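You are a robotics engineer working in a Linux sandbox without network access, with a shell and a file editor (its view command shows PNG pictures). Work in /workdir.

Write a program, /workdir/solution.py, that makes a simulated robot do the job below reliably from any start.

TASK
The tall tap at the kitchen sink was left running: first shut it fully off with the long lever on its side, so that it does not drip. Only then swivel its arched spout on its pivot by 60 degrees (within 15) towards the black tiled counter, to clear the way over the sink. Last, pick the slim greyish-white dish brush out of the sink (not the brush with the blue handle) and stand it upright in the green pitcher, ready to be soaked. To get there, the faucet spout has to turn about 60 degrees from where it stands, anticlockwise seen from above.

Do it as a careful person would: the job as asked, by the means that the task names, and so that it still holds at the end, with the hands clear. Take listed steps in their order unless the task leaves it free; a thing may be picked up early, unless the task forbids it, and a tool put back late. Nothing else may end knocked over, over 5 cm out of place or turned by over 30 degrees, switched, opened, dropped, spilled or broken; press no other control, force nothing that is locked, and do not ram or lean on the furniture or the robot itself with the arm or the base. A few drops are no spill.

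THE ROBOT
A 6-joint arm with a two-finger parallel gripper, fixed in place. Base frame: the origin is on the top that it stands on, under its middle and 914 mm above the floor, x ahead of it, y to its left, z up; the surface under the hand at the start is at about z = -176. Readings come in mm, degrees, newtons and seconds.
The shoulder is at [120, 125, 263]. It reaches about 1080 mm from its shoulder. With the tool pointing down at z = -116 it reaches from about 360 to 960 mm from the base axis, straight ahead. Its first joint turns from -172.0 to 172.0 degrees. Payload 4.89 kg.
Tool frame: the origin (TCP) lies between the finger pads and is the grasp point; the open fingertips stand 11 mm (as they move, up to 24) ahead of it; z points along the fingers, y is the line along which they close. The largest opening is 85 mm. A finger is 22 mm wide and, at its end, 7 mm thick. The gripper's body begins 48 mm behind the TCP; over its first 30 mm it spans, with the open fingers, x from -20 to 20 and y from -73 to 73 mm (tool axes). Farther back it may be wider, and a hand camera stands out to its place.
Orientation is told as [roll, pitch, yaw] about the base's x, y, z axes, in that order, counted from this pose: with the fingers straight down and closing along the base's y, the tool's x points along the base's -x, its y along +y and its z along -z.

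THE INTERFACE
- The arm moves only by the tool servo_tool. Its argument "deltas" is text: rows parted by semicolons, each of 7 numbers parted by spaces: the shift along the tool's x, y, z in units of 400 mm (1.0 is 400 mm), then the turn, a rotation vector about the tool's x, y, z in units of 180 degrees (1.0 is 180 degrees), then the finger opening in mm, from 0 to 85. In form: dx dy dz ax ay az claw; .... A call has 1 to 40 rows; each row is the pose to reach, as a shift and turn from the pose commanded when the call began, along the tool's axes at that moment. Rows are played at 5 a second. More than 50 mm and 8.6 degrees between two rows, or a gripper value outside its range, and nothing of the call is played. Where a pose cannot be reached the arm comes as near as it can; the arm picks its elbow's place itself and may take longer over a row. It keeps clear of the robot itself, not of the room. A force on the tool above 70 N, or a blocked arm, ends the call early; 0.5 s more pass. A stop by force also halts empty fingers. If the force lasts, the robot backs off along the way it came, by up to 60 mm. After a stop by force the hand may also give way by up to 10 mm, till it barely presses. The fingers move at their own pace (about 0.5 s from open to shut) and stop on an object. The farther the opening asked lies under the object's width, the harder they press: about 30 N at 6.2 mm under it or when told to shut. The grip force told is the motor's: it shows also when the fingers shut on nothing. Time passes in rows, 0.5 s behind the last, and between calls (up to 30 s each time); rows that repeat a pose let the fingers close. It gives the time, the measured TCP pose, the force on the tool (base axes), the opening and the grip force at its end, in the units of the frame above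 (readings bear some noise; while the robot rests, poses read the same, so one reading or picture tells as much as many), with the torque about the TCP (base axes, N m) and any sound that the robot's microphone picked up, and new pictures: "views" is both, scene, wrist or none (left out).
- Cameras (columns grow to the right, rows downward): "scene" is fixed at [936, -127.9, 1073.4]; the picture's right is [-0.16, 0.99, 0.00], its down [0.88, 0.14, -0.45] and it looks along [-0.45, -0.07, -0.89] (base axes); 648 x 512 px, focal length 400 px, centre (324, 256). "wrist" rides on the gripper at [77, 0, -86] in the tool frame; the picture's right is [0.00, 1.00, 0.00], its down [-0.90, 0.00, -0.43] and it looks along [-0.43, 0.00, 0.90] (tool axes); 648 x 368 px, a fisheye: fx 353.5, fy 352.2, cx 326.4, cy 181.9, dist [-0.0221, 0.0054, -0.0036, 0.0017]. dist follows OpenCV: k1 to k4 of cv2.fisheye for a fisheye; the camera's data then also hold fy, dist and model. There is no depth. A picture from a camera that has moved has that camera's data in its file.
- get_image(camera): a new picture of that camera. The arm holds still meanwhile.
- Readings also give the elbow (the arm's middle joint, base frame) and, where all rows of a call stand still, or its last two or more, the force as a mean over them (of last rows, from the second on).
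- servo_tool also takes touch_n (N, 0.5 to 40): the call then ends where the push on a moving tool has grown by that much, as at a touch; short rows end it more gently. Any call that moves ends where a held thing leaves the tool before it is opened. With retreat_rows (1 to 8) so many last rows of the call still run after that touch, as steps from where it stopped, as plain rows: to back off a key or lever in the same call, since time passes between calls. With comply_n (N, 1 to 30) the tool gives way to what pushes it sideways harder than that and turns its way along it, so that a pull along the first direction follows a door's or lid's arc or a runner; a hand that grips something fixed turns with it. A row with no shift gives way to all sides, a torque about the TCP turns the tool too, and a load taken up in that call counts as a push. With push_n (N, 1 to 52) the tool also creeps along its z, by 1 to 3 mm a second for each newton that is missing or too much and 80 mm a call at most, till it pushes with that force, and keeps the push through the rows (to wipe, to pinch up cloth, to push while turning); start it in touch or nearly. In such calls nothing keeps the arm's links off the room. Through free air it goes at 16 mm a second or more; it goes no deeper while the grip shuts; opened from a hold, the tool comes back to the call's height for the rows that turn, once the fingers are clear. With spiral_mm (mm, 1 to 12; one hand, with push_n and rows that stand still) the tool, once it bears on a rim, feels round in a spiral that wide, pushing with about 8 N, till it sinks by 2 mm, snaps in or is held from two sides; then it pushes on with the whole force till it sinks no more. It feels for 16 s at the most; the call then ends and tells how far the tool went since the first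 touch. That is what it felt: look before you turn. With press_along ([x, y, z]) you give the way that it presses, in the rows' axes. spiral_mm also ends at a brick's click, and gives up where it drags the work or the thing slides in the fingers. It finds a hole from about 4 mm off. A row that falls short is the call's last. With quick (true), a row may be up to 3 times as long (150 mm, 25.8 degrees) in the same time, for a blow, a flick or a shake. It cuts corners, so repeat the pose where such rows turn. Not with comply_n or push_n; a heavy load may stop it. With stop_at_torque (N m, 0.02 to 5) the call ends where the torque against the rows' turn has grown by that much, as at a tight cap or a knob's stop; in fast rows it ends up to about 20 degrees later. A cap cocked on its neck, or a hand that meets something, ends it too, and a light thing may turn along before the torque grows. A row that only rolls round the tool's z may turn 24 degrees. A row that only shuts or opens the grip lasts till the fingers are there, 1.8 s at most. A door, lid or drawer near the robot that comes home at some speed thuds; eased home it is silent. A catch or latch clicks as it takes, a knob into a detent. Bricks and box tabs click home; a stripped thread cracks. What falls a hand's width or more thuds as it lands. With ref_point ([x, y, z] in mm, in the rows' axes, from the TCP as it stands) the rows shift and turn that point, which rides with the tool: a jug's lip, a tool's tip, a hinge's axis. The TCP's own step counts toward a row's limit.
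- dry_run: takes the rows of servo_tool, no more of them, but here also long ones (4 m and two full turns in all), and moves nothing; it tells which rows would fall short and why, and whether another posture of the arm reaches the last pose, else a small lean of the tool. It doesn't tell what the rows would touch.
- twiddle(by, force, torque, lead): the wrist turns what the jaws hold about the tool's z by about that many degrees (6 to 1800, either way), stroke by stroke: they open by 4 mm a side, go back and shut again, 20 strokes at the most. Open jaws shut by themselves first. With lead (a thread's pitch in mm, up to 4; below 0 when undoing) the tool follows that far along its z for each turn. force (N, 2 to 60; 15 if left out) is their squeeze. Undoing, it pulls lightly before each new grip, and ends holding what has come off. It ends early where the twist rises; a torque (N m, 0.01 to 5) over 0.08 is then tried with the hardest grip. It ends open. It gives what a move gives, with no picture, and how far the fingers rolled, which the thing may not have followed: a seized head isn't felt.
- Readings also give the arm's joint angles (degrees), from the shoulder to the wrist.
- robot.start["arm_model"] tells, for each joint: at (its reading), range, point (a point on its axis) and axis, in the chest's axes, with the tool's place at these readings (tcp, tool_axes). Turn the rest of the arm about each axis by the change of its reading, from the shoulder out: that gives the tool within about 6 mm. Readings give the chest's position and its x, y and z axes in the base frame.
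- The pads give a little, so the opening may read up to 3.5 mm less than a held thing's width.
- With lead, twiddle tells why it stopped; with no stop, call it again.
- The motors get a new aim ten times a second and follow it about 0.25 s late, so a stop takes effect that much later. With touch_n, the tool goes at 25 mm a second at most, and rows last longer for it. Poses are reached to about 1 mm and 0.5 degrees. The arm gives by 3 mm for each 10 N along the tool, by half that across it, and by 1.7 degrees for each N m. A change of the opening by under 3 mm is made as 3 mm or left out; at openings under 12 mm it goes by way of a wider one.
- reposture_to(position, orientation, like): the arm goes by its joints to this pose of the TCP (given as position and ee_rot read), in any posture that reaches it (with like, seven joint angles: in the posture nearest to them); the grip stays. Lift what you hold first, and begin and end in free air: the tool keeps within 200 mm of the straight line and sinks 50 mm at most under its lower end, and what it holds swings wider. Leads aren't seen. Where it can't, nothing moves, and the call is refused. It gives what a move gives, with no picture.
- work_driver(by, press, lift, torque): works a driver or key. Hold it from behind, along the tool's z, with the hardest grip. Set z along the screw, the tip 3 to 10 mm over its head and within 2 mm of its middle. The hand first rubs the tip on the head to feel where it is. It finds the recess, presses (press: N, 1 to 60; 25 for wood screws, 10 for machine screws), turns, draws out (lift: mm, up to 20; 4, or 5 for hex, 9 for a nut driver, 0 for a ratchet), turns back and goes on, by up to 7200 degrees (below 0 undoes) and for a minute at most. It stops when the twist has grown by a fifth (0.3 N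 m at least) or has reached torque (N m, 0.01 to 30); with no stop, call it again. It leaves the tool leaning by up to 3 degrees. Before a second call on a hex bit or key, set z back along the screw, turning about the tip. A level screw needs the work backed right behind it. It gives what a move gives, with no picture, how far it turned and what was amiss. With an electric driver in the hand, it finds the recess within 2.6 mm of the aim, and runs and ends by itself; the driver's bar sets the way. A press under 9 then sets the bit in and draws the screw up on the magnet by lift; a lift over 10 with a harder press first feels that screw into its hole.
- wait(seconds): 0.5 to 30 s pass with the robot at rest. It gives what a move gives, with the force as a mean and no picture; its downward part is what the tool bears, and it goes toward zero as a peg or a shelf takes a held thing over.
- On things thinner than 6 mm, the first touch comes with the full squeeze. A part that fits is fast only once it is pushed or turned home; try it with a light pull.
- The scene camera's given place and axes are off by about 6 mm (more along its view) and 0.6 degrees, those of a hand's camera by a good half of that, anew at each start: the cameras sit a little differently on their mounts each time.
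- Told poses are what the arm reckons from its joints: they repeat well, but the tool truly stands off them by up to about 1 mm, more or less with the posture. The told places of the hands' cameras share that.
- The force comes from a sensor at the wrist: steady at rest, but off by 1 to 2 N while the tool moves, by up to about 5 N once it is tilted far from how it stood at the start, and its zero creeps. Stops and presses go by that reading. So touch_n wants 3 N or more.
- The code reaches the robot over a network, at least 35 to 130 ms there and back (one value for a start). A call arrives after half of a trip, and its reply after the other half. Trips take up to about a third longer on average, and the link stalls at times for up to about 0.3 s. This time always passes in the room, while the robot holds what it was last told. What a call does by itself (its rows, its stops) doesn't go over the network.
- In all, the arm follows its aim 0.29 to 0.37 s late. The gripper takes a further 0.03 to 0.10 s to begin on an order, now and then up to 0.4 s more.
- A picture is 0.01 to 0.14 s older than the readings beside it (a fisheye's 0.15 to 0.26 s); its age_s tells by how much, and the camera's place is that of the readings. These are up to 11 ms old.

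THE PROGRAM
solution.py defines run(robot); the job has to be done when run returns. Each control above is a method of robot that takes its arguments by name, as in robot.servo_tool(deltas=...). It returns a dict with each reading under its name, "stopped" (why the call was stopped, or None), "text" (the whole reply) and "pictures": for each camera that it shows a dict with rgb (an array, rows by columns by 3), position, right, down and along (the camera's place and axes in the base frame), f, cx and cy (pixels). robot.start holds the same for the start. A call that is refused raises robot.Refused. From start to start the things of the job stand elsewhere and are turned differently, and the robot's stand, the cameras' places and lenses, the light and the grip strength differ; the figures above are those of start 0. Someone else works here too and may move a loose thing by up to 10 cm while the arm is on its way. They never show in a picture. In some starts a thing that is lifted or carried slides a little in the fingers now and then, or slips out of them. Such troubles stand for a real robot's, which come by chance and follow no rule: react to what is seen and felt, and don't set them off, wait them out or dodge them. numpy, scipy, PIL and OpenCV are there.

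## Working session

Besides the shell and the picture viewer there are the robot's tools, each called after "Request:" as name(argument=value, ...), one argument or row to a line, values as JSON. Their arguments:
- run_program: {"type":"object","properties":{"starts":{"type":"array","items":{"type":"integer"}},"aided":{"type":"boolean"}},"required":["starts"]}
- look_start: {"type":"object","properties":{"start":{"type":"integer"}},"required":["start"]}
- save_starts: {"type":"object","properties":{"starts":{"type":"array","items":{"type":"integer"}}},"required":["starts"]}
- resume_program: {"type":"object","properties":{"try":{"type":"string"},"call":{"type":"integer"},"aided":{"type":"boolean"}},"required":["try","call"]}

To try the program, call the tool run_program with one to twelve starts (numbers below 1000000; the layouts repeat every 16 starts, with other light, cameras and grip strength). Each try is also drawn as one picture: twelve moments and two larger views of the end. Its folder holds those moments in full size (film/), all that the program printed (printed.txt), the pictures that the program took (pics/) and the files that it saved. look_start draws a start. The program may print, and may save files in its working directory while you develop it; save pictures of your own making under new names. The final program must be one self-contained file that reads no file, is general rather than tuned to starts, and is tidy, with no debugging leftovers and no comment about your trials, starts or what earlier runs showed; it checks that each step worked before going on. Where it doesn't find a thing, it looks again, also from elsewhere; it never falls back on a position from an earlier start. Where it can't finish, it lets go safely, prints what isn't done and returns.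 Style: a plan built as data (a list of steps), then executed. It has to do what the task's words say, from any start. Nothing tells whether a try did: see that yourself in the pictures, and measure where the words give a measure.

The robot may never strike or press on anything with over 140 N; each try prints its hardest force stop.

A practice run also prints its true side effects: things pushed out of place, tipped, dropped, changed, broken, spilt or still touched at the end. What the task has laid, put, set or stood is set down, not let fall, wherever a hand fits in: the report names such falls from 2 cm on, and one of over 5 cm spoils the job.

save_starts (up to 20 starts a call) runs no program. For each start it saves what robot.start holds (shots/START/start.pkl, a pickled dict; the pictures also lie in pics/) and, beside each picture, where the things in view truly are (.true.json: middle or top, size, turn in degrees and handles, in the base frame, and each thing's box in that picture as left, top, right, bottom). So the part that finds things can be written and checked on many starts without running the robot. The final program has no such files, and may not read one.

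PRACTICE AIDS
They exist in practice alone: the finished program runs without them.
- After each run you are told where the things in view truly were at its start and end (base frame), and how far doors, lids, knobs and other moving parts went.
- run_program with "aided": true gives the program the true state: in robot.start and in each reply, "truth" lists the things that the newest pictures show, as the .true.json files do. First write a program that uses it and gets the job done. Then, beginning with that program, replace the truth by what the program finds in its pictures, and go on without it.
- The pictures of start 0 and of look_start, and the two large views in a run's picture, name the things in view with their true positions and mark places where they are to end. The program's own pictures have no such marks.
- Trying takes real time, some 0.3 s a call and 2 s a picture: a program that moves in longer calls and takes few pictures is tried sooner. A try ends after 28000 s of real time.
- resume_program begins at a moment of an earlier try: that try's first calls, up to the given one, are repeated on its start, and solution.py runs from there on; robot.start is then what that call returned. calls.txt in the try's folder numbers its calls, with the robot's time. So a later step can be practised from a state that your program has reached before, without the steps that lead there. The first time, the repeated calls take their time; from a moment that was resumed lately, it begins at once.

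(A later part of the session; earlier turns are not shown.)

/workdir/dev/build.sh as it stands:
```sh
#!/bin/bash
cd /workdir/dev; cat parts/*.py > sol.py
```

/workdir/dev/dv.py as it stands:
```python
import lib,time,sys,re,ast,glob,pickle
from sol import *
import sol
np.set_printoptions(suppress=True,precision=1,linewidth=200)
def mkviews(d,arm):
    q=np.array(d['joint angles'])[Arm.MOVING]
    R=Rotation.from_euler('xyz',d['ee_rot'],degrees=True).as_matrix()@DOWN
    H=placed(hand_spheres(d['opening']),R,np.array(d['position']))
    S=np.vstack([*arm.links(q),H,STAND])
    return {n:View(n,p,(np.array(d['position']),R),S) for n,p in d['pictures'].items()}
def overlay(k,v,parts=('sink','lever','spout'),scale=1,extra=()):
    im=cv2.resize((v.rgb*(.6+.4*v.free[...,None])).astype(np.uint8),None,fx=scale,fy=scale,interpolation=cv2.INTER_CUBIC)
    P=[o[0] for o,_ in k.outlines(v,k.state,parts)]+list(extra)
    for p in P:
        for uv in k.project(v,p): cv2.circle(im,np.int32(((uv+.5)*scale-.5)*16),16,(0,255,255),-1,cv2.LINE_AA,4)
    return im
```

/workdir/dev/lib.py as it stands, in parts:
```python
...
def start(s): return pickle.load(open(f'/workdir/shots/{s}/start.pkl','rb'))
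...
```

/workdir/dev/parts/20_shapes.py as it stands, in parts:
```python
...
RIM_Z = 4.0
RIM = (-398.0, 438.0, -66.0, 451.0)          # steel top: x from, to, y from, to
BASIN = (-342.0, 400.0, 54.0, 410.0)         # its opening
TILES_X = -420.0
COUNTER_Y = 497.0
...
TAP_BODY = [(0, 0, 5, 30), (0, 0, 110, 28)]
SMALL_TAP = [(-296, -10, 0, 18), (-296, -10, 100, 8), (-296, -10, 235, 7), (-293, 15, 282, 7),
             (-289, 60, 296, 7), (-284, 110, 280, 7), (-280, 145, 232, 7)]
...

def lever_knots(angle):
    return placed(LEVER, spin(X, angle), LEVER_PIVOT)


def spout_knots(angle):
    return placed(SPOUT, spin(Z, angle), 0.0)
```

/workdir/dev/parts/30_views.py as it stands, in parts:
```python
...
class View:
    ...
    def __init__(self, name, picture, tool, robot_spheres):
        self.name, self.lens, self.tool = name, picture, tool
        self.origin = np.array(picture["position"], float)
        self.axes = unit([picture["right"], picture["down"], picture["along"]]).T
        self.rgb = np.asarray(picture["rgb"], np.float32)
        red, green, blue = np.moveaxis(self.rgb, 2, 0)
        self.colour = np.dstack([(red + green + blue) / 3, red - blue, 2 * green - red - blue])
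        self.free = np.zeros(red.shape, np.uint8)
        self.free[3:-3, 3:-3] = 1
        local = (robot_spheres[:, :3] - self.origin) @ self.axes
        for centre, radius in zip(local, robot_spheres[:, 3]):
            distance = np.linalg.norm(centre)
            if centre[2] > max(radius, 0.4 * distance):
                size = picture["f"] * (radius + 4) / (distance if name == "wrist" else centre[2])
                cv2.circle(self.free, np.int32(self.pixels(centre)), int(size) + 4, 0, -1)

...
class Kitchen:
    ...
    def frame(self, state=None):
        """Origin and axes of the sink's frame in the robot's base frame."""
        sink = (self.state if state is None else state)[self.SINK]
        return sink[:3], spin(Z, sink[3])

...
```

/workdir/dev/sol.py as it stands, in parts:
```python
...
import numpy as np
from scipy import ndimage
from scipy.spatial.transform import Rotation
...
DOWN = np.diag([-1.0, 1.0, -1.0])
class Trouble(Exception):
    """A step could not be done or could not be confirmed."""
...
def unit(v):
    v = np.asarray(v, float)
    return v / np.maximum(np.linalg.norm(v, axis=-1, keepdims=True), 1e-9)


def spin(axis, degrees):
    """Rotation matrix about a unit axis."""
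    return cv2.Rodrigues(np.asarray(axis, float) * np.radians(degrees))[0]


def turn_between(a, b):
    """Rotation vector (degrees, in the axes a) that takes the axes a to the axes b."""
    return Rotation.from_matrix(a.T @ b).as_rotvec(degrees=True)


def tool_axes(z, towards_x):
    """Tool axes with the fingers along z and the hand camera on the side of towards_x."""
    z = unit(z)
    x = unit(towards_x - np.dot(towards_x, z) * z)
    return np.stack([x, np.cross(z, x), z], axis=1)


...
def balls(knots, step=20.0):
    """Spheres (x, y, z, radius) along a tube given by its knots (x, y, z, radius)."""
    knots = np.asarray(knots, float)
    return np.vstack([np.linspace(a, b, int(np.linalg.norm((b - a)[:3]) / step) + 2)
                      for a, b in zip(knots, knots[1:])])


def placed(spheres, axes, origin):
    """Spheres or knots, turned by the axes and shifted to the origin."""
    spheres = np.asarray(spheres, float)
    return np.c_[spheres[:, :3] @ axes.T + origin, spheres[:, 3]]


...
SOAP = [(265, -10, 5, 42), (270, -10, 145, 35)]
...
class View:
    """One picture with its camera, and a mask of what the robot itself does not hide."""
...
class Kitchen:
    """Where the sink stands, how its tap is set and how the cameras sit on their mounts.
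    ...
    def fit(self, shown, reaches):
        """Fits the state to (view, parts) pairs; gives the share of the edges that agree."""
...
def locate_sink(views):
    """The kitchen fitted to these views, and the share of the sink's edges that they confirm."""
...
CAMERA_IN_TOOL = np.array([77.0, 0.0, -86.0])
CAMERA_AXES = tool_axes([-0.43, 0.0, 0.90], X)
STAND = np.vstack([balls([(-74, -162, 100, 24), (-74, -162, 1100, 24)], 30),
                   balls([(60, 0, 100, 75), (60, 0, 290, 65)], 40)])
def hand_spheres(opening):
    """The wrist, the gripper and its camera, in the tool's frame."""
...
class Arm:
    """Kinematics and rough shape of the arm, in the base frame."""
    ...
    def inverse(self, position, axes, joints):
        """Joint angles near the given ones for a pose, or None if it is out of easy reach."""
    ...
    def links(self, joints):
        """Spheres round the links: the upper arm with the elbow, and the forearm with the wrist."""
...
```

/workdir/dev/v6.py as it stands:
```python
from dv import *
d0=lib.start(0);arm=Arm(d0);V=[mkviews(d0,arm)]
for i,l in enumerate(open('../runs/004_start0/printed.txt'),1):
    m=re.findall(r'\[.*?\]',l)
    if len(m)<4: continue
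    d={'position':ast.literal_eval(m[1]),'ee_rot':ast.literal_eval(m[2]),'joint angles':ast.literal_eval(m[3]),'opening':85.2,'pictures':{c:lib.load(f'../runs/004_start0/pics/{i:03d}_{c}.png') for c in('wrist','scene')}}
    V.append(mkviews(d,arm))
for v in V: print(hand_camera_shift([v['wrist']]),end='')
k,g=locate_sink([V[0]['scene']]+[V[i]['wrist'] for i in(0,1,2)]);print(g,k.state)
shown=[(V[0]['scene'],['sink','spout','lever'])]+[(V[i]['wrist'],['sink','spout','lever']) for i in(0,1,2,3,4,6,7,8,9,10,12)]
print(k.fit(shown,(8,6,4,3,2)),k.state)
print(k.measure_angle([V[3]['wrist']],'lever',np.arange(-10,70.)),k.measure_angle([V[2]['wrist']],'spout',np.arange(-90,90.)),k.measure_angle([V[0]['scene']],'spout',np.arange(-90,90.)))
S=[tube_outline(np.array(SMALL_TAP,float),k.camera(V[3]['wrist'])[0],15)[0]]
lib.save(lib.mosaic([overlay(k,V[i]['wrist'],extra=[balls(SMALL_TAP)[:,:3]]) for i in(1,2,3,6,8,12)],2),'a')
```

View /workdir/pics/a.png

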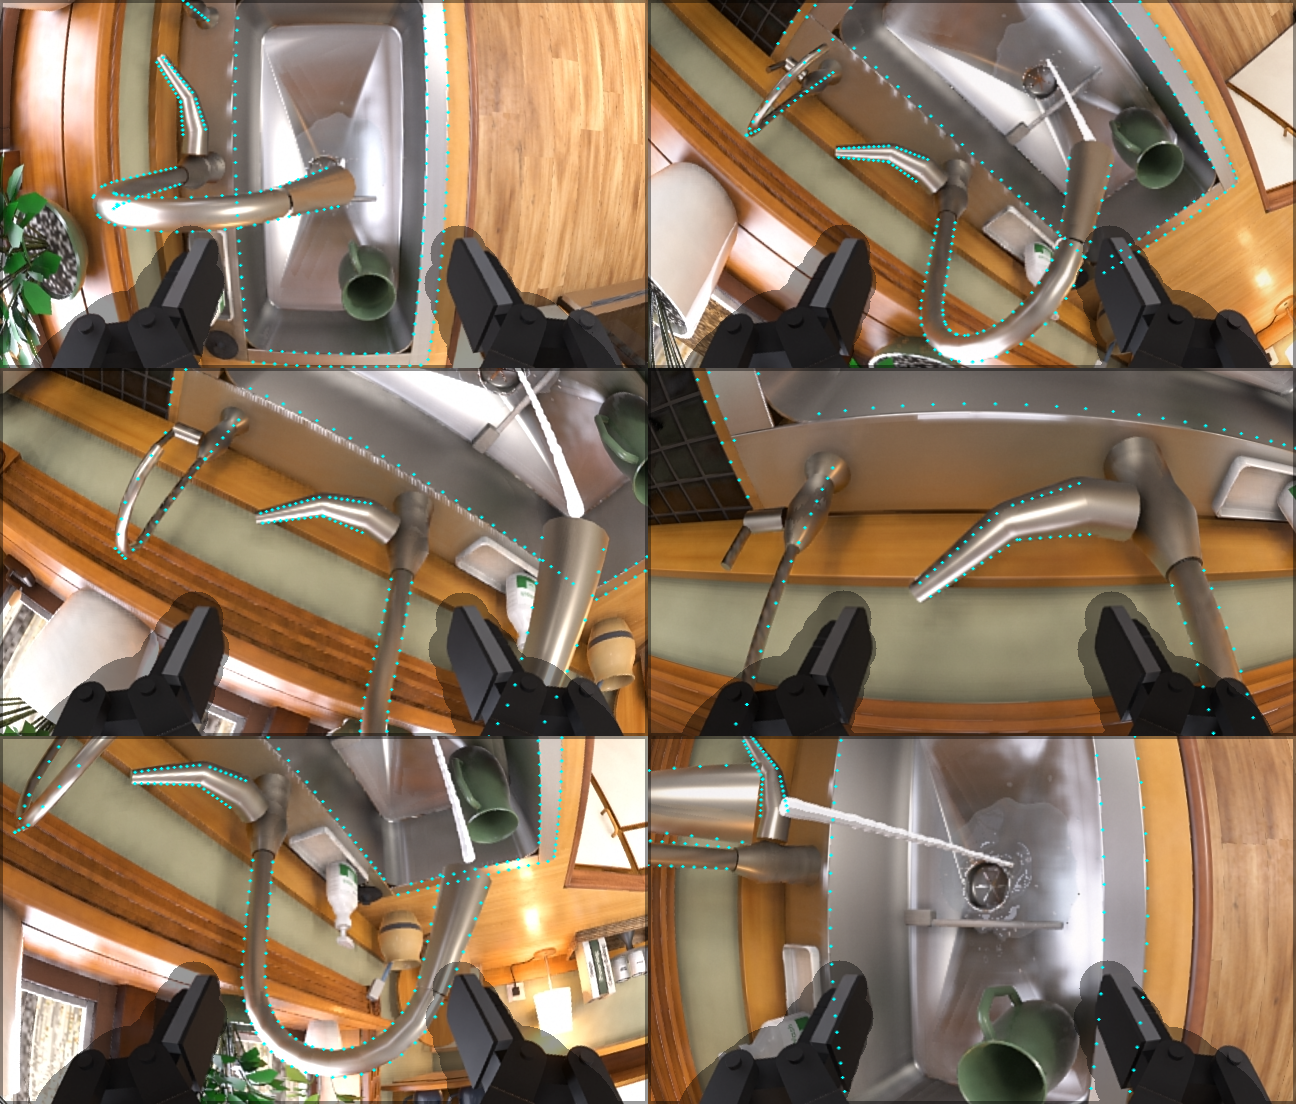

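```bash
cd /workdir/dev; cat >> v6.py <<'E'
np.set_printoptions(precision=2)
for v in V:
    w=v['wrist'];p,R=w.tool
    print((w.origin-p)@R,w.origin-p-R@[77,0,-86],turn_between(R@np.array([[0,1,0],[-.9026,0,-.4305],[-.4305,0,.9026]]).T,w.axes),w.lens['age_s'])
E
python3 v6.py | tail -14; cat ../runs/004_start0/calls.txt | head -5 | cut -c1-200
```

```text
[ 78.1   0.1 -85.8] [-1.1  0.1 -0.2] [ 0.05  0.09 -0.08] 0.235
[ 78.1    0.42 -85.29] [-1.27  0.4  -0.37] [ 0.01  0.05 -0.12] 0.239
[ 77.97  -0.81 -86.01] [-1.26  0.09 -0.08] [ 0.1   0.09 -0.07] 0.239
[ 77.79  -1.22 -85.9 ] [-1.45  0.08 -0.1 ] [ 0.01  0.04 -0.12] 0.237
[ 77.6   -1.51 -86.44] [-1.6   0.52 -0.08] [ 0.09  0.07 -0.08] 0.234
[ 77.05  -1.08 -86.23] [-1.07  0.3   0.07] [ 0.05  0.03 -0.07] 0.24
[ 77.19  -1.23 -85.8 ] [-1.23  0.1  -0.26] [ 0.02  0.02 -0.12] 0.215
[ 77.9   -0.76 -86.07] [-1.13  0.31 -0.11] [-0.01  0.04 -0.1 ] 0.213
[ 78.38  -0.25 -86.42] [-1.28  0.4  -0.59] [ 0.08  0.08 -0.05] 0.221
[ 78.12  -0.42 -86.79] [-1.41  0.23 -0.06] [ 0.05  0.08 -0.01] 0.227
[ 78.25   0.42 -85.88] [-1.26  0.39 -0.16] [ 0.04  0.05 -0.05] 0.226
[ 77.59   0.33 -85.22] [-0.85  0.17 -0.56] [-0.02 -0.01 -0.16] 0.225
[ 77.97   0.37 -85.61] [-1.04  0.34 -0.15] [ 0.02  0.02 -0.07] 0.223
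[ 78.     0.36 -85.72] [-1.04  0.32 -0.18] [ 0.07  0.04 -0.07] 0.229
1 1.9 s servo_tool
2 4.5 s servo_tool
3 6.5 s servo_tool
4 8.3 s servo_tool
5 9.9 s servo_tool
```

```bash
cd /workdir/dev; python3 - <<'E'
p='parts/30_views.py';s=open(p).read()
s=s.replace('''        self.origin = np.array(picture["position"], float)
''','''        self.origin = tool[0] + tool[1] @ CAMERA_IN_TOOL if name == "wrist" else np.array(picture["position"])
''')
open(p,'w').write(s)
p='parts/20_shapes.py';s=open(p).read()
s=s.replace("RIM = (-398.0, 438.0, -66.0, 451.0)","RIM = (-400.0, 437.0, -66.0, 449.0)").replace("BASIN = (-342.0, 400.0, 54.0, 410.0)","BASIN = (-343.0, 399.0, 50.0, 407.0)").replace("TILES_X = -420.0","TILES_X = -421.0")
s=s.replace('''

def lever_knots''','''FAR = 3000.0
BLOCKS = np.array([                                          # lowest and highest corner
    [(-FAR, BASIN[3] - 4, -FAR), (FAR, COUNTER_Y + 10, RIM_Z)],  # the counter round the basin
    [(-FAR, -FAR, -FAR), (FAR, BASIN[2] + 4, RIM_Z)],
    [(-FAR, -FAR, -FAR), (BASIN[0] + 4, COUNTER_Y + 10, RIM_Z)],
    [(BASIN[1] - 4, -FAR, -FAR), (FAR, FAR, RIM_Z)],
    [(-FAR, -FAR, -FAR), (FAR, -66, 102)],                   # backsplash
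    [(-FAR, -FAR, -FAR), (FAR, -78, FAR)],                   # wall and window
    [(-FAR, -FAR, 200), (FAR, -62, 310)],                    # moulding
    [(-FAR, -FAR, 280), (FAR, -20, 310)],                    # sill
    [(-FAR, -FAR, 310), (FAR, -5, 690)],                     # its plants
])


def lever_knots''')
open(p,'w').write(s)
E
./build.sh; cat > o1.py <<'E'
from dv import *
from scipy.optimize import minimize
def gaps(S,obs):
    d=np.maximum(BLOCKS[:,0]-S[:,None,:3],S[:,None,:3]-BLOCKS[:,1])
    b=(np.linalg.norm(np.maximum(d,0),axis=2)+np.minimum(d.max(2),0)-S[:,3:]).min(0)
    o={f'blk{i}':x for i,x in enumerate(b)}
    for n,O in obs.items(): o[n]=(np.linalg.norm(S[:,None,:3]-O[None,:,:3],axis=2)-S[:,3:]-O[:,3]).min()
    return o
OBS={'small':balls(SMALL_TAP,10),'spout':np.vstack([balls(spout_knots(0),10),balls(TAP_BODY)])}
def lever_pose(th,lean,e,s,depth=12):
    kn=lever_knots(th)[:,:3];g=kn[2]+s*(kn[3]-kn[2]);d=unit(kn[3]-kn[2])
    l,e=np.radians([lean,e]);z=np.array([np.sin(l),-np.cos(l)*np.cos(e),-np.cos(l)*np.sin(e)])
    R=tool_axes(z,d);return g-depth*z,R
ST=[]
for s in(0,5,6):
    a=Arm(lib.start(s));fr=lib.frame(s);O=np.array([fr[0],fr[1],0]);F=spin(Z,np.degrees(fr[2]));ST.append((a,O,F,np.array([-35-(45 if s else 0),10,135,170,115,-80.])))
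def ev(th,lean,e,s,op=36,verbose=False):
    p,R=lever_pose(th,lean,e,s);best=(1e9,)
    for a,O,F,q0 in ST:
        q=a.inverse(F@p+O,F@R,q0)
        if q is None: return (-99,'ik')
        L=placed(a.links(q)[1],F.T,-F.T@O);H=placed(hand_spheres(op),R,p)
        for n,S in(('arm',L),('hand',H)):
            for k,v in gaps(S,OBS).items(): best=min(best,(round(v),n,k))
    return best
if __name__=='__main__':
  for s in(.4,.6):
    for th in(45,0):
        print('s',s,'theta',th)
        leans=[-45,-40,-35,-30,-25,0,5,10,15,20];print('   ',*['%10d'%l for l in leans])
        for e in range(65,14,-5):
            print('%3d'%e,*['%4d %s%s'%(c[0],c[1][0],c[-1][-4:]) for c in[ev(th,l,e,s) for l in leans]])
E
python3 o1.py
```

```text
s 0.4 theta 45
           -45        -40        -35        -30        -25          0          5         10         15         20
 65  -32 ablk8  -22 ablk8  -12 ablk8   -3 ablk8    5 ablk8  -35 amall  -34 amall  -28 amall  -24 amall  -26 amall
 60  -18 ablk8   -7 ablk8    3 ablk8   12 ablk8   16 hblk4  -40 amall  -32 amall  -26 amall  -22 amall  -23 amall
 55   -4 ablk8    8 ablk8   16 hblk4   16 hblk4   16 hblk4  -39 amall  -31 amall  -26 amall  -21 amall  -22 amall
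 50   10 ablk8   16 hblk4   16 hblk4   17 hblk4   16 amall  -39 amall  -32 amall  -23 amall  -12 amall  -19 amall
 45   16 hblk4   17 hblk4   17 hblk4   18 hblk4   14 amall  -32 amall  -21 amall   -8 amall    3 amall  -13 amall
 40   14 apout   17 hblk4   18 hblk4   15 hpout   14 amall  -24 amall   -5 amall   11 amall   12 amall   -7 amall
 35   10 apout   15 apout   19 apout    9 hpout    8 hpout  -28 amall  -10 amall    8 amall   19 amall   -2 hmall
 30    8 apout   12 apout   14 hpout    4 hpout    3 hpout  -33 amall  -17 amall   -1 amall   16 amall    5 amall
 25    5 apout   12 apout   12 hpout    2 hpout    1 hpout  -37 amall  -28 amall  -12 amall    3 amall   16 amall
 20    3 apout   13 apout   17 hpout    8 hpout    8 hpout  -33 amall  -39 amall  -25 amall  -12 amall    5 amall
 15  -99 iik  -99 iik  -99 iik  -99 iik   20 hpout  -31 amall  -44 amall  -38 amall  -26 amall  -99 iik
s 0.4 theta 0
           -45        -40        -35        -30        -25          0          5         10         15         20
 65  -14 ablk8   -4 ablk8    7 ablk8   15 ablk8   22 hpout  -20 amall  -16 amall   -9 amall   -4 amall   -8 amall
 60   -3 ablk8    9 ablk8   20 ablk8   29 ablk8   19 amall  -24 amall  -15 amall   -7 amall   -2 amall   -3 amall
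 55    8 ablk8   17 apout   22 apout   20 hpout   17 amall  -25 amall  -15 amall   -7 amall   -2 amall    0 amall
 50    7 apout   11 apout   15 apout    9 hpout   10 hpout  -28 amall  -18 amall   -7 amall    4 amall    2 amall
 45    1 apout    5 apout    8 hpout   -1 hpout    1 hpout  -28 amall  -13 amall    1 amall   13 amall    5 hmall
 40   -3 apout    1 apout    0 hpout   -9 hpout   -6 hpout  -21 amall   -2 amall   14 amall   24 hmall    5 hmall
 35   -7 apout   -3 apout   -6 hpout  -15 hpout  -11 hpout  -17 amall   -4 amall   12 amall   26 hmall    8 hmall
 30  -10 apout   -6 apout  -11 hpout  -20 hpout  -15 hpout  -17 amall  -10 amall    3 amall   19 amall   16 hmall
 25  -13 apout   -7 apout  -13 hpout  -21 hpout  -16 hpout  -20 amall  -19 amall   -7 amall    6 amall   19 amall
 20  -15 apout   -7 apout   -6 hpout  -13 hpout   -8 hpout  -20 amall  -27 amall  -21 amall   -9 amall    3 amall
 15  -18 apout  -99 iik  -99 iik  -99 iik    7 hpout  -17 amall  -28 amall  -36 amall  -99 iik  -99 iik
s 0.6 theta 45
           -45        -40        -35        -30        -25          0          5         10         15         20
 65  -36 ablk8  -24 ablk8  -15 ablk8   -5 ablk8    2 ablk8  -28 amall  -27 amall  -23 amall  -19 amall  -32 amall
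 60  -23 ablk8  -12 ablk8   -1 ablk8    8 ablk8    4 amall  -36 amall  -27 amall  -21 amall  -17 amall  -30 amall
 55   -9 ablk8    3 ablk8   11 hblk4   11 hblk4    4 amall  -35 amall  -27 amall  -21 amall  -18 amall  -27 amall
 50    5 ablk8   11 hblk4   12 hblk4   12 hblk4    4 amall  -37 amall  -29 amall  -21 amall  -12 amall  -26 amall
 45   11 hblk4   11 hblk4   12 hblk4   12 hblk4    3 amall  -36 amall  -21 amall   -8 amall   -9 amall  -24 amall
 40   11 hblk4   11 hblk4   12 hblk4   13 hblk4    2 amall  -14 amall   -3 amall    8 amall   -3 amall  -21 amall
 35   11 hblk4   11 hblk4   12 hblk4   13 hblk4    1 amall  -15 amall    4 amall   23 amall    3 hmall  -17 hmall
 30   11 hblk4   11 hblk4   12 hblk4   13 hpout    2 amall  -21 amall   -4 amall   14 amall    8 hmall  -11 amall
 25   11 hblk4   12 hblk4   13 hblk4   10 hpout    3 amall  -32 amall  -14 amall    2 amall   17 amall    0 amall
 20   11 hblk4   12 hblk4   14 hblk4   13 hpout    5 amall  -40 amall  -26 amall  -11 amall    5 amall   15 amall
 15  -99 iik  -99 iik  -99 iik   16 amall    9 amall  -41 amall  -40 amall  -26 amall  -99 iik  -99 iik
s 0.6 theta 0
           -45        -40        -35        -30        -25          0          5         10         15         20
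 65  -12 ablk8   -1 ablk8    9 ablk8   18 ablk8   14 amall   -7 amall   -1 amall    5 amall   -1 hmall  -10 hmall
 60    0 ablk8   12 ablk8   22 ablk8   24 hpout    9 amall  -10 amall    0 amall    7 amall    4 hmall   -5 hmall
 55   10 ablk8   23 apout   26 hpout   21 hpout    5 amall  -11 amall   -1 amall    7 amall    9 hmall   -6 hmall
 50   13 apout   17 apout   15 hpout   11 hpout    2 amall  -13 amall   -3 amall    5 amall   13 amall   -6 hmall
 45    8 apout   12 apout    5 hpout    2 hpout    2 amall  -16 amall   -3 amall    9 amall   13 hmall   -5 hmall
 40    4 apout    7 apout   -2 hpout   -5 hpout    2 amall  -11 amall    5 amall   19 amall   12 hmall   -5 hmall
 35    0 apout    3 apout   -9 hpout  -11 hpout   -1 hpout   -6 amall   10 amall   28 amall   13 hmall   -5 hmall
 30   -3 apout    0 apout  -13 hpout  -15 hpout   -4 hpout   -9 amall    4 amall   19 amall   18 hmall    2 hmall
 25   -6 apout   -3 hpout  -16 hpout  -18 hpout   -7 hpout  -15 amall   -7 amall    7 amall   22 amall   12 hmall
 20   -7 apout   -2 apout  -13 hpout  -14 hpout   -3 hpout  -21 amall  -19 amall   -7 amall    7 amall  -99 iik
 15  -10 apout  -99 iik  -99 iik  -99 iik    7 hpout  -25 amall  -32 amall  -22 amall  -99 iik  -99 iik
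```

```bash
cd /workdir/dev; cat > parts/50_motion.py <<'E'
# ---------------------------------------------------------------- moving and looking
# A pose is a pair (position, axes). The poses below are in the sink's frame.

def gap_to_room(spheres, things):
    """The least distance from these spheres to the sink, the walls and the things (spheres too)."""
    centres, radii = spheres[:, :3], spheres[:, 3]
    outside = np.maximum(BLOCKS[:, 0] - centres[:, None], centres[:, None] - BLOCKS[:, 1])
    blocks = np.linalg.norm(np.maximum(outside, 0), axis=2) + np.minimum(outside.max(axis=2), 0)
    others = cdist(centres, things[:, :3]) - things[:, 3]
    return np.min(np.minimum(blocks.min(axis=1), others.min(axis=1)) - radii)


def between(start, end, step, turn):
    """Poses on the straight way from one pose to another, the first left out."""
    rotation = turn_between(start[1], end[1])
    count = int(max(np.linalg.norm(end[0] - start[0]) / step, np.linalg.norm(rotation) / turn)) + 1
    return [(start[0] + (end[0] - start[0]) * part, start[1] @ spin(rotation, part))
            for part in np.arange(1, count + 1) / count]


def shifted(pose, shift):
    return pose[0] + shift, pose[1]


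def backed(pose, distance):
    return shifted(pose, -distance * pose[1][:, 2])


def looking(eye, target, camera_side):
    """The pose that puts the hand camera at the eye, aimed at the target."""
    axes = tool_axes(np.subtract(target, eye), np.asarray(camera_side, float)) @ CAMERA_AXES.T
    return eye - axes @ CAMERA_IN_TOOL, axes


class Rig:
    """The robot in the kitchen: moves that keep clear of the room, and pictures."""

    def __init__(self, robot):
        self.robot, self.reading, self.arm = robot, robot.start, Arm(robot.start)
        self.opening = 85.0
        self.kitchen = Kitchen()
        self.loose = np.zeros((0, 4))      # spheres round loose things to keep clear of
        self.load = np.zeros((0, 4))       # spheres round what is held, in the tool's frame

    @property
    def joints(self):
        return np.array(self.reading["joint angles"])[Arm.MOVING]

    @property
    def tool(self):
        """The tool's pose in the base frame."""
        turn = Rotation.from_euler("xyz", self.reading["ee_rot"], degrees=True).as_matrix()
        return np.array(self.reading["position"], float), turn @ DOWN

    @property
    def pose(self):
        (origin, frame), (position, axes) = self.kitchen.frame(), self.tool
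        return frame.T @ (position - origin), frame.T @ axes

    @property
    def force(self):
        return self.kitchen.frame()[1].T @ self.reading["wrist_force"]

    def view(self, name, picture=None):
        """A new picture of that camera, unless one is given."""
        picture = picture or self.robot.get_image(camera=name)["pictures"][name]
        position, axes = self.tool
        hand = placed(hand_spheres(self.reading["opening"]), axes, position)
        return View(name, picture, self.tool, np.vstack([hand, *self.arm.links(self.joints), STAND]))

    def clearance(self, poses, opening=None, joints=None, enough=-np.inf, without=()):
        """The least gap to the room on the way through these poses, and the joints at their end."""
        origin, frame = self.kitchen.frame()
        joints = self.joints if joints is None else joints
        hand = np.vstack([hand_spheres(self.opening if opening is None else opening), self.load])
        things = {"tap": np.vstack([balls(TAP_BODY), balls(SMALL_TAP, 10), balls(SOAP)]),
                  "spout": balls(spout_knots(self.kitchen.spout), 10),
                  "lever": balls(lever_knots(self.kitchen.lever), 10),
                  "stand": placed(STAND, frame.T, -frame.T @ origin), "loose": self.loose}
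        for_arm = np.vstack(list(things.values()))
        for_hand = np.vstack([spheres for name, spheres in things.items() if name not in without])
        least = np.inf
        for position, axes in poses:
            joints = self.arm.inverse(frame @ position + origin, frame @ axes, joints)
            if joints is None:
                return -np.inf, None
            upper, lower = (placed(part, frame.T, -frame.T @ origin) for part in self.arm.links(joints))
            least = min(least, gap_to_room(upper, things["spout"]), gap_to_room(lower, for_arm),
                        gap_to_room(placed(hand, axes, position), for_hand))
            if least < enough:
                break
        return least, joints

    def play(self, poses, opening=None, **options):
        """Plays poses as rows, one call's worth at a time; gives the reason of a stop, if any."""
        self.opening = self.opening if opening is None else opening
        poses = list(poses) + [poses[-1]]
        for first in range(0, len(poses), 40):
            position, axes = self.pose
            rows = [np.r_[axes.T @ (p - position) / 400, turn_between(axes, a) / 180, self.opening]
                    for p, a in poses[first:first + 40]]
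            text = "; ".join(" ".join(f"{value:.5f}" for value in row) for row in rows)
            self.reading = self.robot.servo_tool(deltas=text, **options)
            if self.reading["stopped"]:
                break
        return self.reading["stopped"]

    def wait(self, seconds=0.5):
        self.reading = self.robot.wait(seconds=seconds)

    def set_opening(self, opening):
        self.play([self.pose] * 3, opening)
        return self.reading["opening"]

    def move(self, *goals, opening=None, step=30.0):
        """Moves through free air along straight lines, and checks that the hand got there."""
        way = [pose for a, b in zip([self.pose, *goals], goals) for pose in between(a, b, step, step / 5)]
        stopped = self.play(way, opening)
        if not stopped and np.linalg.norm(self.pose[0] - goals[-1][0]) > 1.5:
            self.wait()
            if 1.5 < np.linalg.norm(self.pose[0] - goals[-1][0]) < 12:
                stopped = self.play(between(self.pose, goals[-1], step, step / 5))
        if stopped or np.linalg.norm(self.pose[0] - goals[-1][0]) > 6:
            raise Trouble(f"the hand did not get where it was sent ({stopped or 'it fell short'})")

    def route(self, goal, opening=None, wanted=35.0):
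        """The stops on a way to the goal that keeps clear of the room, with its least gap."""
        start, best = self.pose, (-np.inf, None)
        over_edge = (np.array([-130.0, 380.0, 500.0]), start[1] @ spin(turn_between(start[1], goal[1]), 0.5))
        leaving = [[]] + [[shifted(start, shift)] for shift in (120 * Y, 120 * Z, 150 * (Y + Z))]
        arriving = [[]] + [[shifted(goal, shift)] for shift in (120 * Y, 120 * Z, 150 * (Y + Z))]
        ways = [a + middle + b for middle in ([], [over_edge]) for a in leaving for b in arriving]
        here, joints = self.clearance([start], opening)
        there, _ = self.clearance([goal], opening, self.clearance(between(start, goal, 80, 15), opening)[1])
        wanted = min(wanted, here - 2, there - 2) if joints is not None else wanted
        for stops in sorted(ways, key=len):
            stops = stops + [goal]
            poses = [pose for a, b in zip([start, *stops], stops) for pose in between(a, b, 25, 8)]
            gap, _ = self.clearance(poses, opening, enough=best[0])
            if gap > best[0]:
                best = (gap, stops)
            if gap >= wanted > -np.inf:
                break
        return best[0] - min(here, 0.0), best[1]

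    def travel(self, goal, opening=None, step=36.0):
        """Goes to a pose by a way that keeps clear of the room."""
        gap, stops = self.route(goal, opening)
        if not gap > -3:
            raise Trouble("no clear way for the arm")
        self.move(*stops, opening=opening, step=step)


E
sed -i 's/from scipy import ndimage/from scipy import ndimage\nfrom scipy.spatial.distance import cdist/' parts/10_geometry.py
cat > logwrap.py <<'E'


# ---- development wrapper
class _Log:
    def __init__(s, r):
        s._r = r; s.start = r.start; s.Refused = r.Refused; s.log = [('start', {}, s._lite(r.start))]
    def _lite(s, o):
        o = dict(o); o['pictures'] = {n: {**p, 'rgb': cv2.imencode('.png', np.ascontiguousarray(p['rgb']))[1]} for n, p in (o.get('pictures') or {}).items()}
        return o
    def __getattr__(s, n):
        def f(**kw):
            o = getattr(s._r, n)(**kw); s.log.append((n, kw, s._lite(o)))
            if n != 'get_image' and VERBOSE: print(' ', len(s.log) - 1, n, {k: v for k, v in kw.items() if k != 'deltas'}, *[o.get(k) for k in ('t', 'position', 'wrist_force', 'moment', 'opening', 'gripper_force', 'stopped')], *[f'{k}={v}' for k, v in o.items() if 'sound' in k or 'hear' in k])
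            return o
        return f
VERBOSE = True
_run = run
def run(robot):
    import pickle
    np.set_printoptions(suppress=True, precision=1, linewidth=200)
    w = _Log(robot)
    try: _run(w)
    finally: pickle.dump(w.log, open('log.pkl', 'wb'))
E
cat > exp1.py <<'E'
def lever_pose(th,lean,e,s,depth=8):
    kn=lever_knots(th)[:,:3];g=kn[2]+s*(kn[3]-kn[2]);d=unit(kn[3]-kn[2])
    l,e=np.radians([lean,e]);z=np.array([np.sin(l),-np.cos(l)*np.cos(e),-np.cos(l)*np.sin(e)])
    R=tool_axes(z,d);return g-depth*z,R
def run(robot):
    rig=Rig(robot)
    V=[rig.view(n,p) for n,p in robot.start['pictures'].items()]
    rig.kitchen,g=locate_sink(V);print(g,rig.kitchen.state)
    rig.travel(looking((-170,330,620),(-20,170,0),-X))
    V+=[rig.view('wrist'),rig.view('scene')]
    rig.kitchen,g=locate_sink(V);k=rig.kitchen;print(g,k.state)
    for eye,t in(((-230,300,420),(-100,30,100)),):
        rig.travel(looking(eye,t,(-.5,0,-1)));V.append(rig.view('wrist'))
    print(k.fit([(v,['sink','spout','lever']) for v in V],(6,4,3,2)),k.state)
    G=lambda th:lever_pose(th,10,35,.6)
    rig.travel(backed(G(45),110),opening=38);V.append(rig.view('wrist'))
    print(k.fit([(v,['sink','spout','lever']) for v in V],(6,4,3,2)),k.state)
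    print(rig.clearance(between(rig.pose,G(45),10,5),without=['lever']))
    rig.move(backed(G(45),40));rig.view('wrist')
    rig.play(between(rig.pose,G(45),8,5),touch_n=6);rig.view('wrist')
    rig.set_opening(0)
    for th in range(40,-16,-5):
        rig.play(between(rig.pose,G(th),2,2));print(th,rig.pose[0]-G(th)[0],rig.force,rig.force@spin(X,th)@Y)
        if th in(20,0):rig.view('wrist')
    rig.view('wrist');print(rig.reading['text'])
    rig.set_opening(38);rig.move(backed(rig.pose,110));rig.view('wrist');rig.view('scene')
    rig.travel(looking((-230,300,420),(-100,30,100),(-.5,0,-1)),85);rig.view('wrist')
E
./build.sh; cat sol.py exp1.py logwrap.py > ../solution.py
```

```text
(no output)
```

Request:
run_program(
  starts=[0],
)

```text
start 0: the program crashed; ended at 8 s after 5 calls; force stops 0; side effects: none; picture: runs/005_start0/film.png
truly, at the start (base frame, mm): faucet lever middle [517.0, -396.0, 82.0], turned to 45.0 degrees (shut 0.0, open 45.0); faucet spout middle [610.0, -276.0, 315.0], turned to 0.0 degrees (shut 0.0, open 60.0); dish brush middle [692.0, -190.0, -166.0], turned -90.0 degrees; stoneware pitcher middle [848.0, -89.0, -85.0], turned -159.0 degrees
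truly, at the end (base frame, mm): faucet lever middle [517.0, -396.0, 82.0], turned to 45.0 degrees (shut 0.0, open 45.0); faucet spout middle [610.0, -276.0, 315.0], turned to 0.0 degrees (shut 0.0, open 60.0); dish brush middle [692.0, -190.0, -166.0], turned -90.0 degrees; stoneware pitcher middle [848.0, -89.0, -85.0], turned -159.0 degrees; jade plant middle [301.0, -495.0, 492.0], turned -90.0 degrees; drinking water lever middle [265.0, -400.0, 77.0], turned to 0.0 degrees (shut 0.0, open 60.0); mint plant middle [681.0, -500.0, 412.0], turned -90.0 degrees
truly, parts that move: faucet lever turns from 0 (shut) to 45 (open) degrees: 45 at the start, 45 to 45 on the way, 45 at the end; faucet spout turns from 0 (shut) to 60 (open) degrees: 0 at the start, 0 to 0 on the way, 0 at the end; drinking water lever turns from 0 (shut) to 60 (open) degrees: 0 at the start, 0 to 0 on the way, 0 at the end
0.9469139332860687 [ 618.3 -388.5    0.2    0.1   45.     0.    -3.8   -0.2   -3.1   -0.1   -0.1    0.1    1.    -1.3   -0.5    0.3    0.1   -0.4]
  1 servo_tool {} 2.9 [504.3, -83.8, 522.9] [-0.3, 0.8, 0.0] [-0.09, -0.03, 0.06] 85.2 0.0 None
0.9430921766313801 [ 614.5 -388.9    1.3    0.    45.     0.    -3.8   -0.2   -3.1    0.    -0.     0.1    1.1   -2.     0.1    0.4    0.1   -0.4]
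  4 servo_tool {} 7.5 [439.9, -169.2, 360.3] [-0.1, 0.7, -0.4] [-0.13, -0.01, 0.04] 85.2 0.1 None
0.8090036832032973 [ 610.2 -388.5    0.1   -0.    41.     0.1   -3.7   -0.2   -3.2    0.2   -0.     0.    -0.3   -2.6    1.8    0.5    0.2   -0.4]
Traceback (most recent call last):
  File "solution.py", line 654, in run
    try: _run(w)
         ~~~~^^^
  File "solution.py", line 621, in run
    rig.travel(backed(G(45),110),opening=38);V.append(rig.view('wrist'))
    ~~~~~~~~~~^^^^^^^^^^^^^^^^^^^^^^^^^^^^^^
  File "solution.py", line 602, in travel
    raise Trouble("no clear way for the arm")
<run_path>.Trouble: no clear way for the arm
```

```bash
cd /workdir; ls -la . dev dev/parts runs; cat dev/build.sh; wc -l dev/parts/*.py
```

```text
.:
total 60
drwxr-xr-x  7 agent agent  4096 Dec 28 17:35 .
drwxr-xr-x 22 root  root   4096 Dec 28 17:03 ..
drwxr-xr-x  3 agent agent  4096 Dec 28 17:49 dev
drwxr-xr-x  2 agent agent  4096 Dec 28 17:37 pics
drwxr-xr-x  5 agent agent  4096 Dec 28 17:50 runs
drwxr-xr-x 38 agent agent  4096 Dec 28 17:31 shots
-rw-r--r--  1 agent agent 32668 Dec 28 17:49 solution.py
drwxr-xr-x  3 agent agent  4096 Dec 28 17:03 start0

dev:
total 136
drwxr-xr-x 3 agent agent  4096 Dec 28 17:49 .
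drwxr-xr-x 7 agent agent  4096 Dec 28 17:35 ..
-rw-r--r-- 1 agent agent  1404 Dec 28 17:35 base.py
-rwxr-xr-x 1 agent agent    53 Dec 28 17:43 build.sh
-rw-r--r-- 1 agent agent   639 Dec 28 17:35 chk.py
-rw-r--r-- 1 agent agent  2525 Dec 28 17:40 clear.py
-rw-r--r-- 1 agent agent   861 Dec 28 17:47 dv.py
-rw-r--r-- 1 agent agent  1587 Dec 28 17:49 exp1.py
-rw-r--r-- 1 agent agent   999 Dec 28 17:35 kin.py
-rw-r--r-- 1 agent agent  3936 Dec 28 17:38 lib.py
-rw-r--r-- 1 agent agent  1037 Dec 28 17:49 logwrap.py
-rw-r--r-- 1 agent agent  1632 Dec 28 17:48 o1.py
drwxr-xr-x 2 agent agent  4096 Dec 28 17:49 parts
-rw-r--r-- 1 agent agent 30044 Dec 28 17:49 sol.py
-rw-r--r-- 1 agent agent   666 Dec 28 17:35 survey1.py
-rw-r--r-- 1 agent agent  1362 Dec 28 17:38 t1.py
-rw-r--r-- 1 agent agent   532 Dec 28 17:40 t2.py
-rw-r--r-- 1 agent agent   925 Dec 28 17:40 t3.py
-rw-r--r-- 1 agent agent   814 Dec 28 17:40 t4.py
-rw-r--r-- 1 agent agent   723 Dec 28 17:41 t5.py
-rw-r--r-- 1 agent agent   853 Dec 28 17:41 t6.py
-rw-r--r-- 1 agent agent   872 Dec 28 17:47 v1.py
-rw-r--r-- 1 agent agent   476 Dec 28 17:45 v2.py
-rw-r--r-- 1 agent agent   996 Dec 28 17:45 v3.py
-rw-r--r-- 1 agent agent   737 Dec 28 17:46 v4.py
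-rw-r--r-- 1 agent agent   725 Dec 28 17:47 v5.py
-rw-r--r-- 1 agent agent  1334 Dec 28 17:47 v6.py

dev/parts:
total 44
drwxr-xr-x 2 agent agent  4096 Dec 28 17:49 .
drwxr-xr-x 3 agent agent  4096 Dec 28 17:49 ..
-rw-r--r-- 1 agent agent  1803 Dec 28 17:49 10_geometry.py
-rw-r--r-- 1 agent agent  2042 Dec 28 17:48 20_shapes.py
-rw-r--r-- 1 agent agent 14794 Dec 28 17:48 30_views.py
-rw-r--r-- 1 agent agent  3709 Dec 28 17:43 40_arm.py
-rw-r--r-- 1 agent agent  7696 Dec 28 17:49 50_motion.py

runs:
total 20
drwxr-xr-x 5 agent agent 4096 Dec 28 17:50 .
drwxr-xr-x 7 agent agent 4096 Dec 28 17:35 ..
drwxr-xr-x 3 agent agent 4096 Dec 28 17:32 003_start5
drwxr-xr-x 4 agent agent 4096 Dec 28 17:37 004_start0
drwxr-xr-x 4 agent agent 4096 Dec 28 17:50 005_start0
#!/bin/bash
cd /workdir/dev; cat parts/*.py > sol.py
   57 dev/parts/10_geometry.py
   42 dev/parts/20_shapes.py
  278 dev/parts/30_views.py
   75 dev/parts/40_arm.py
  153 dev/parts/50_motion.py
  605 total
```

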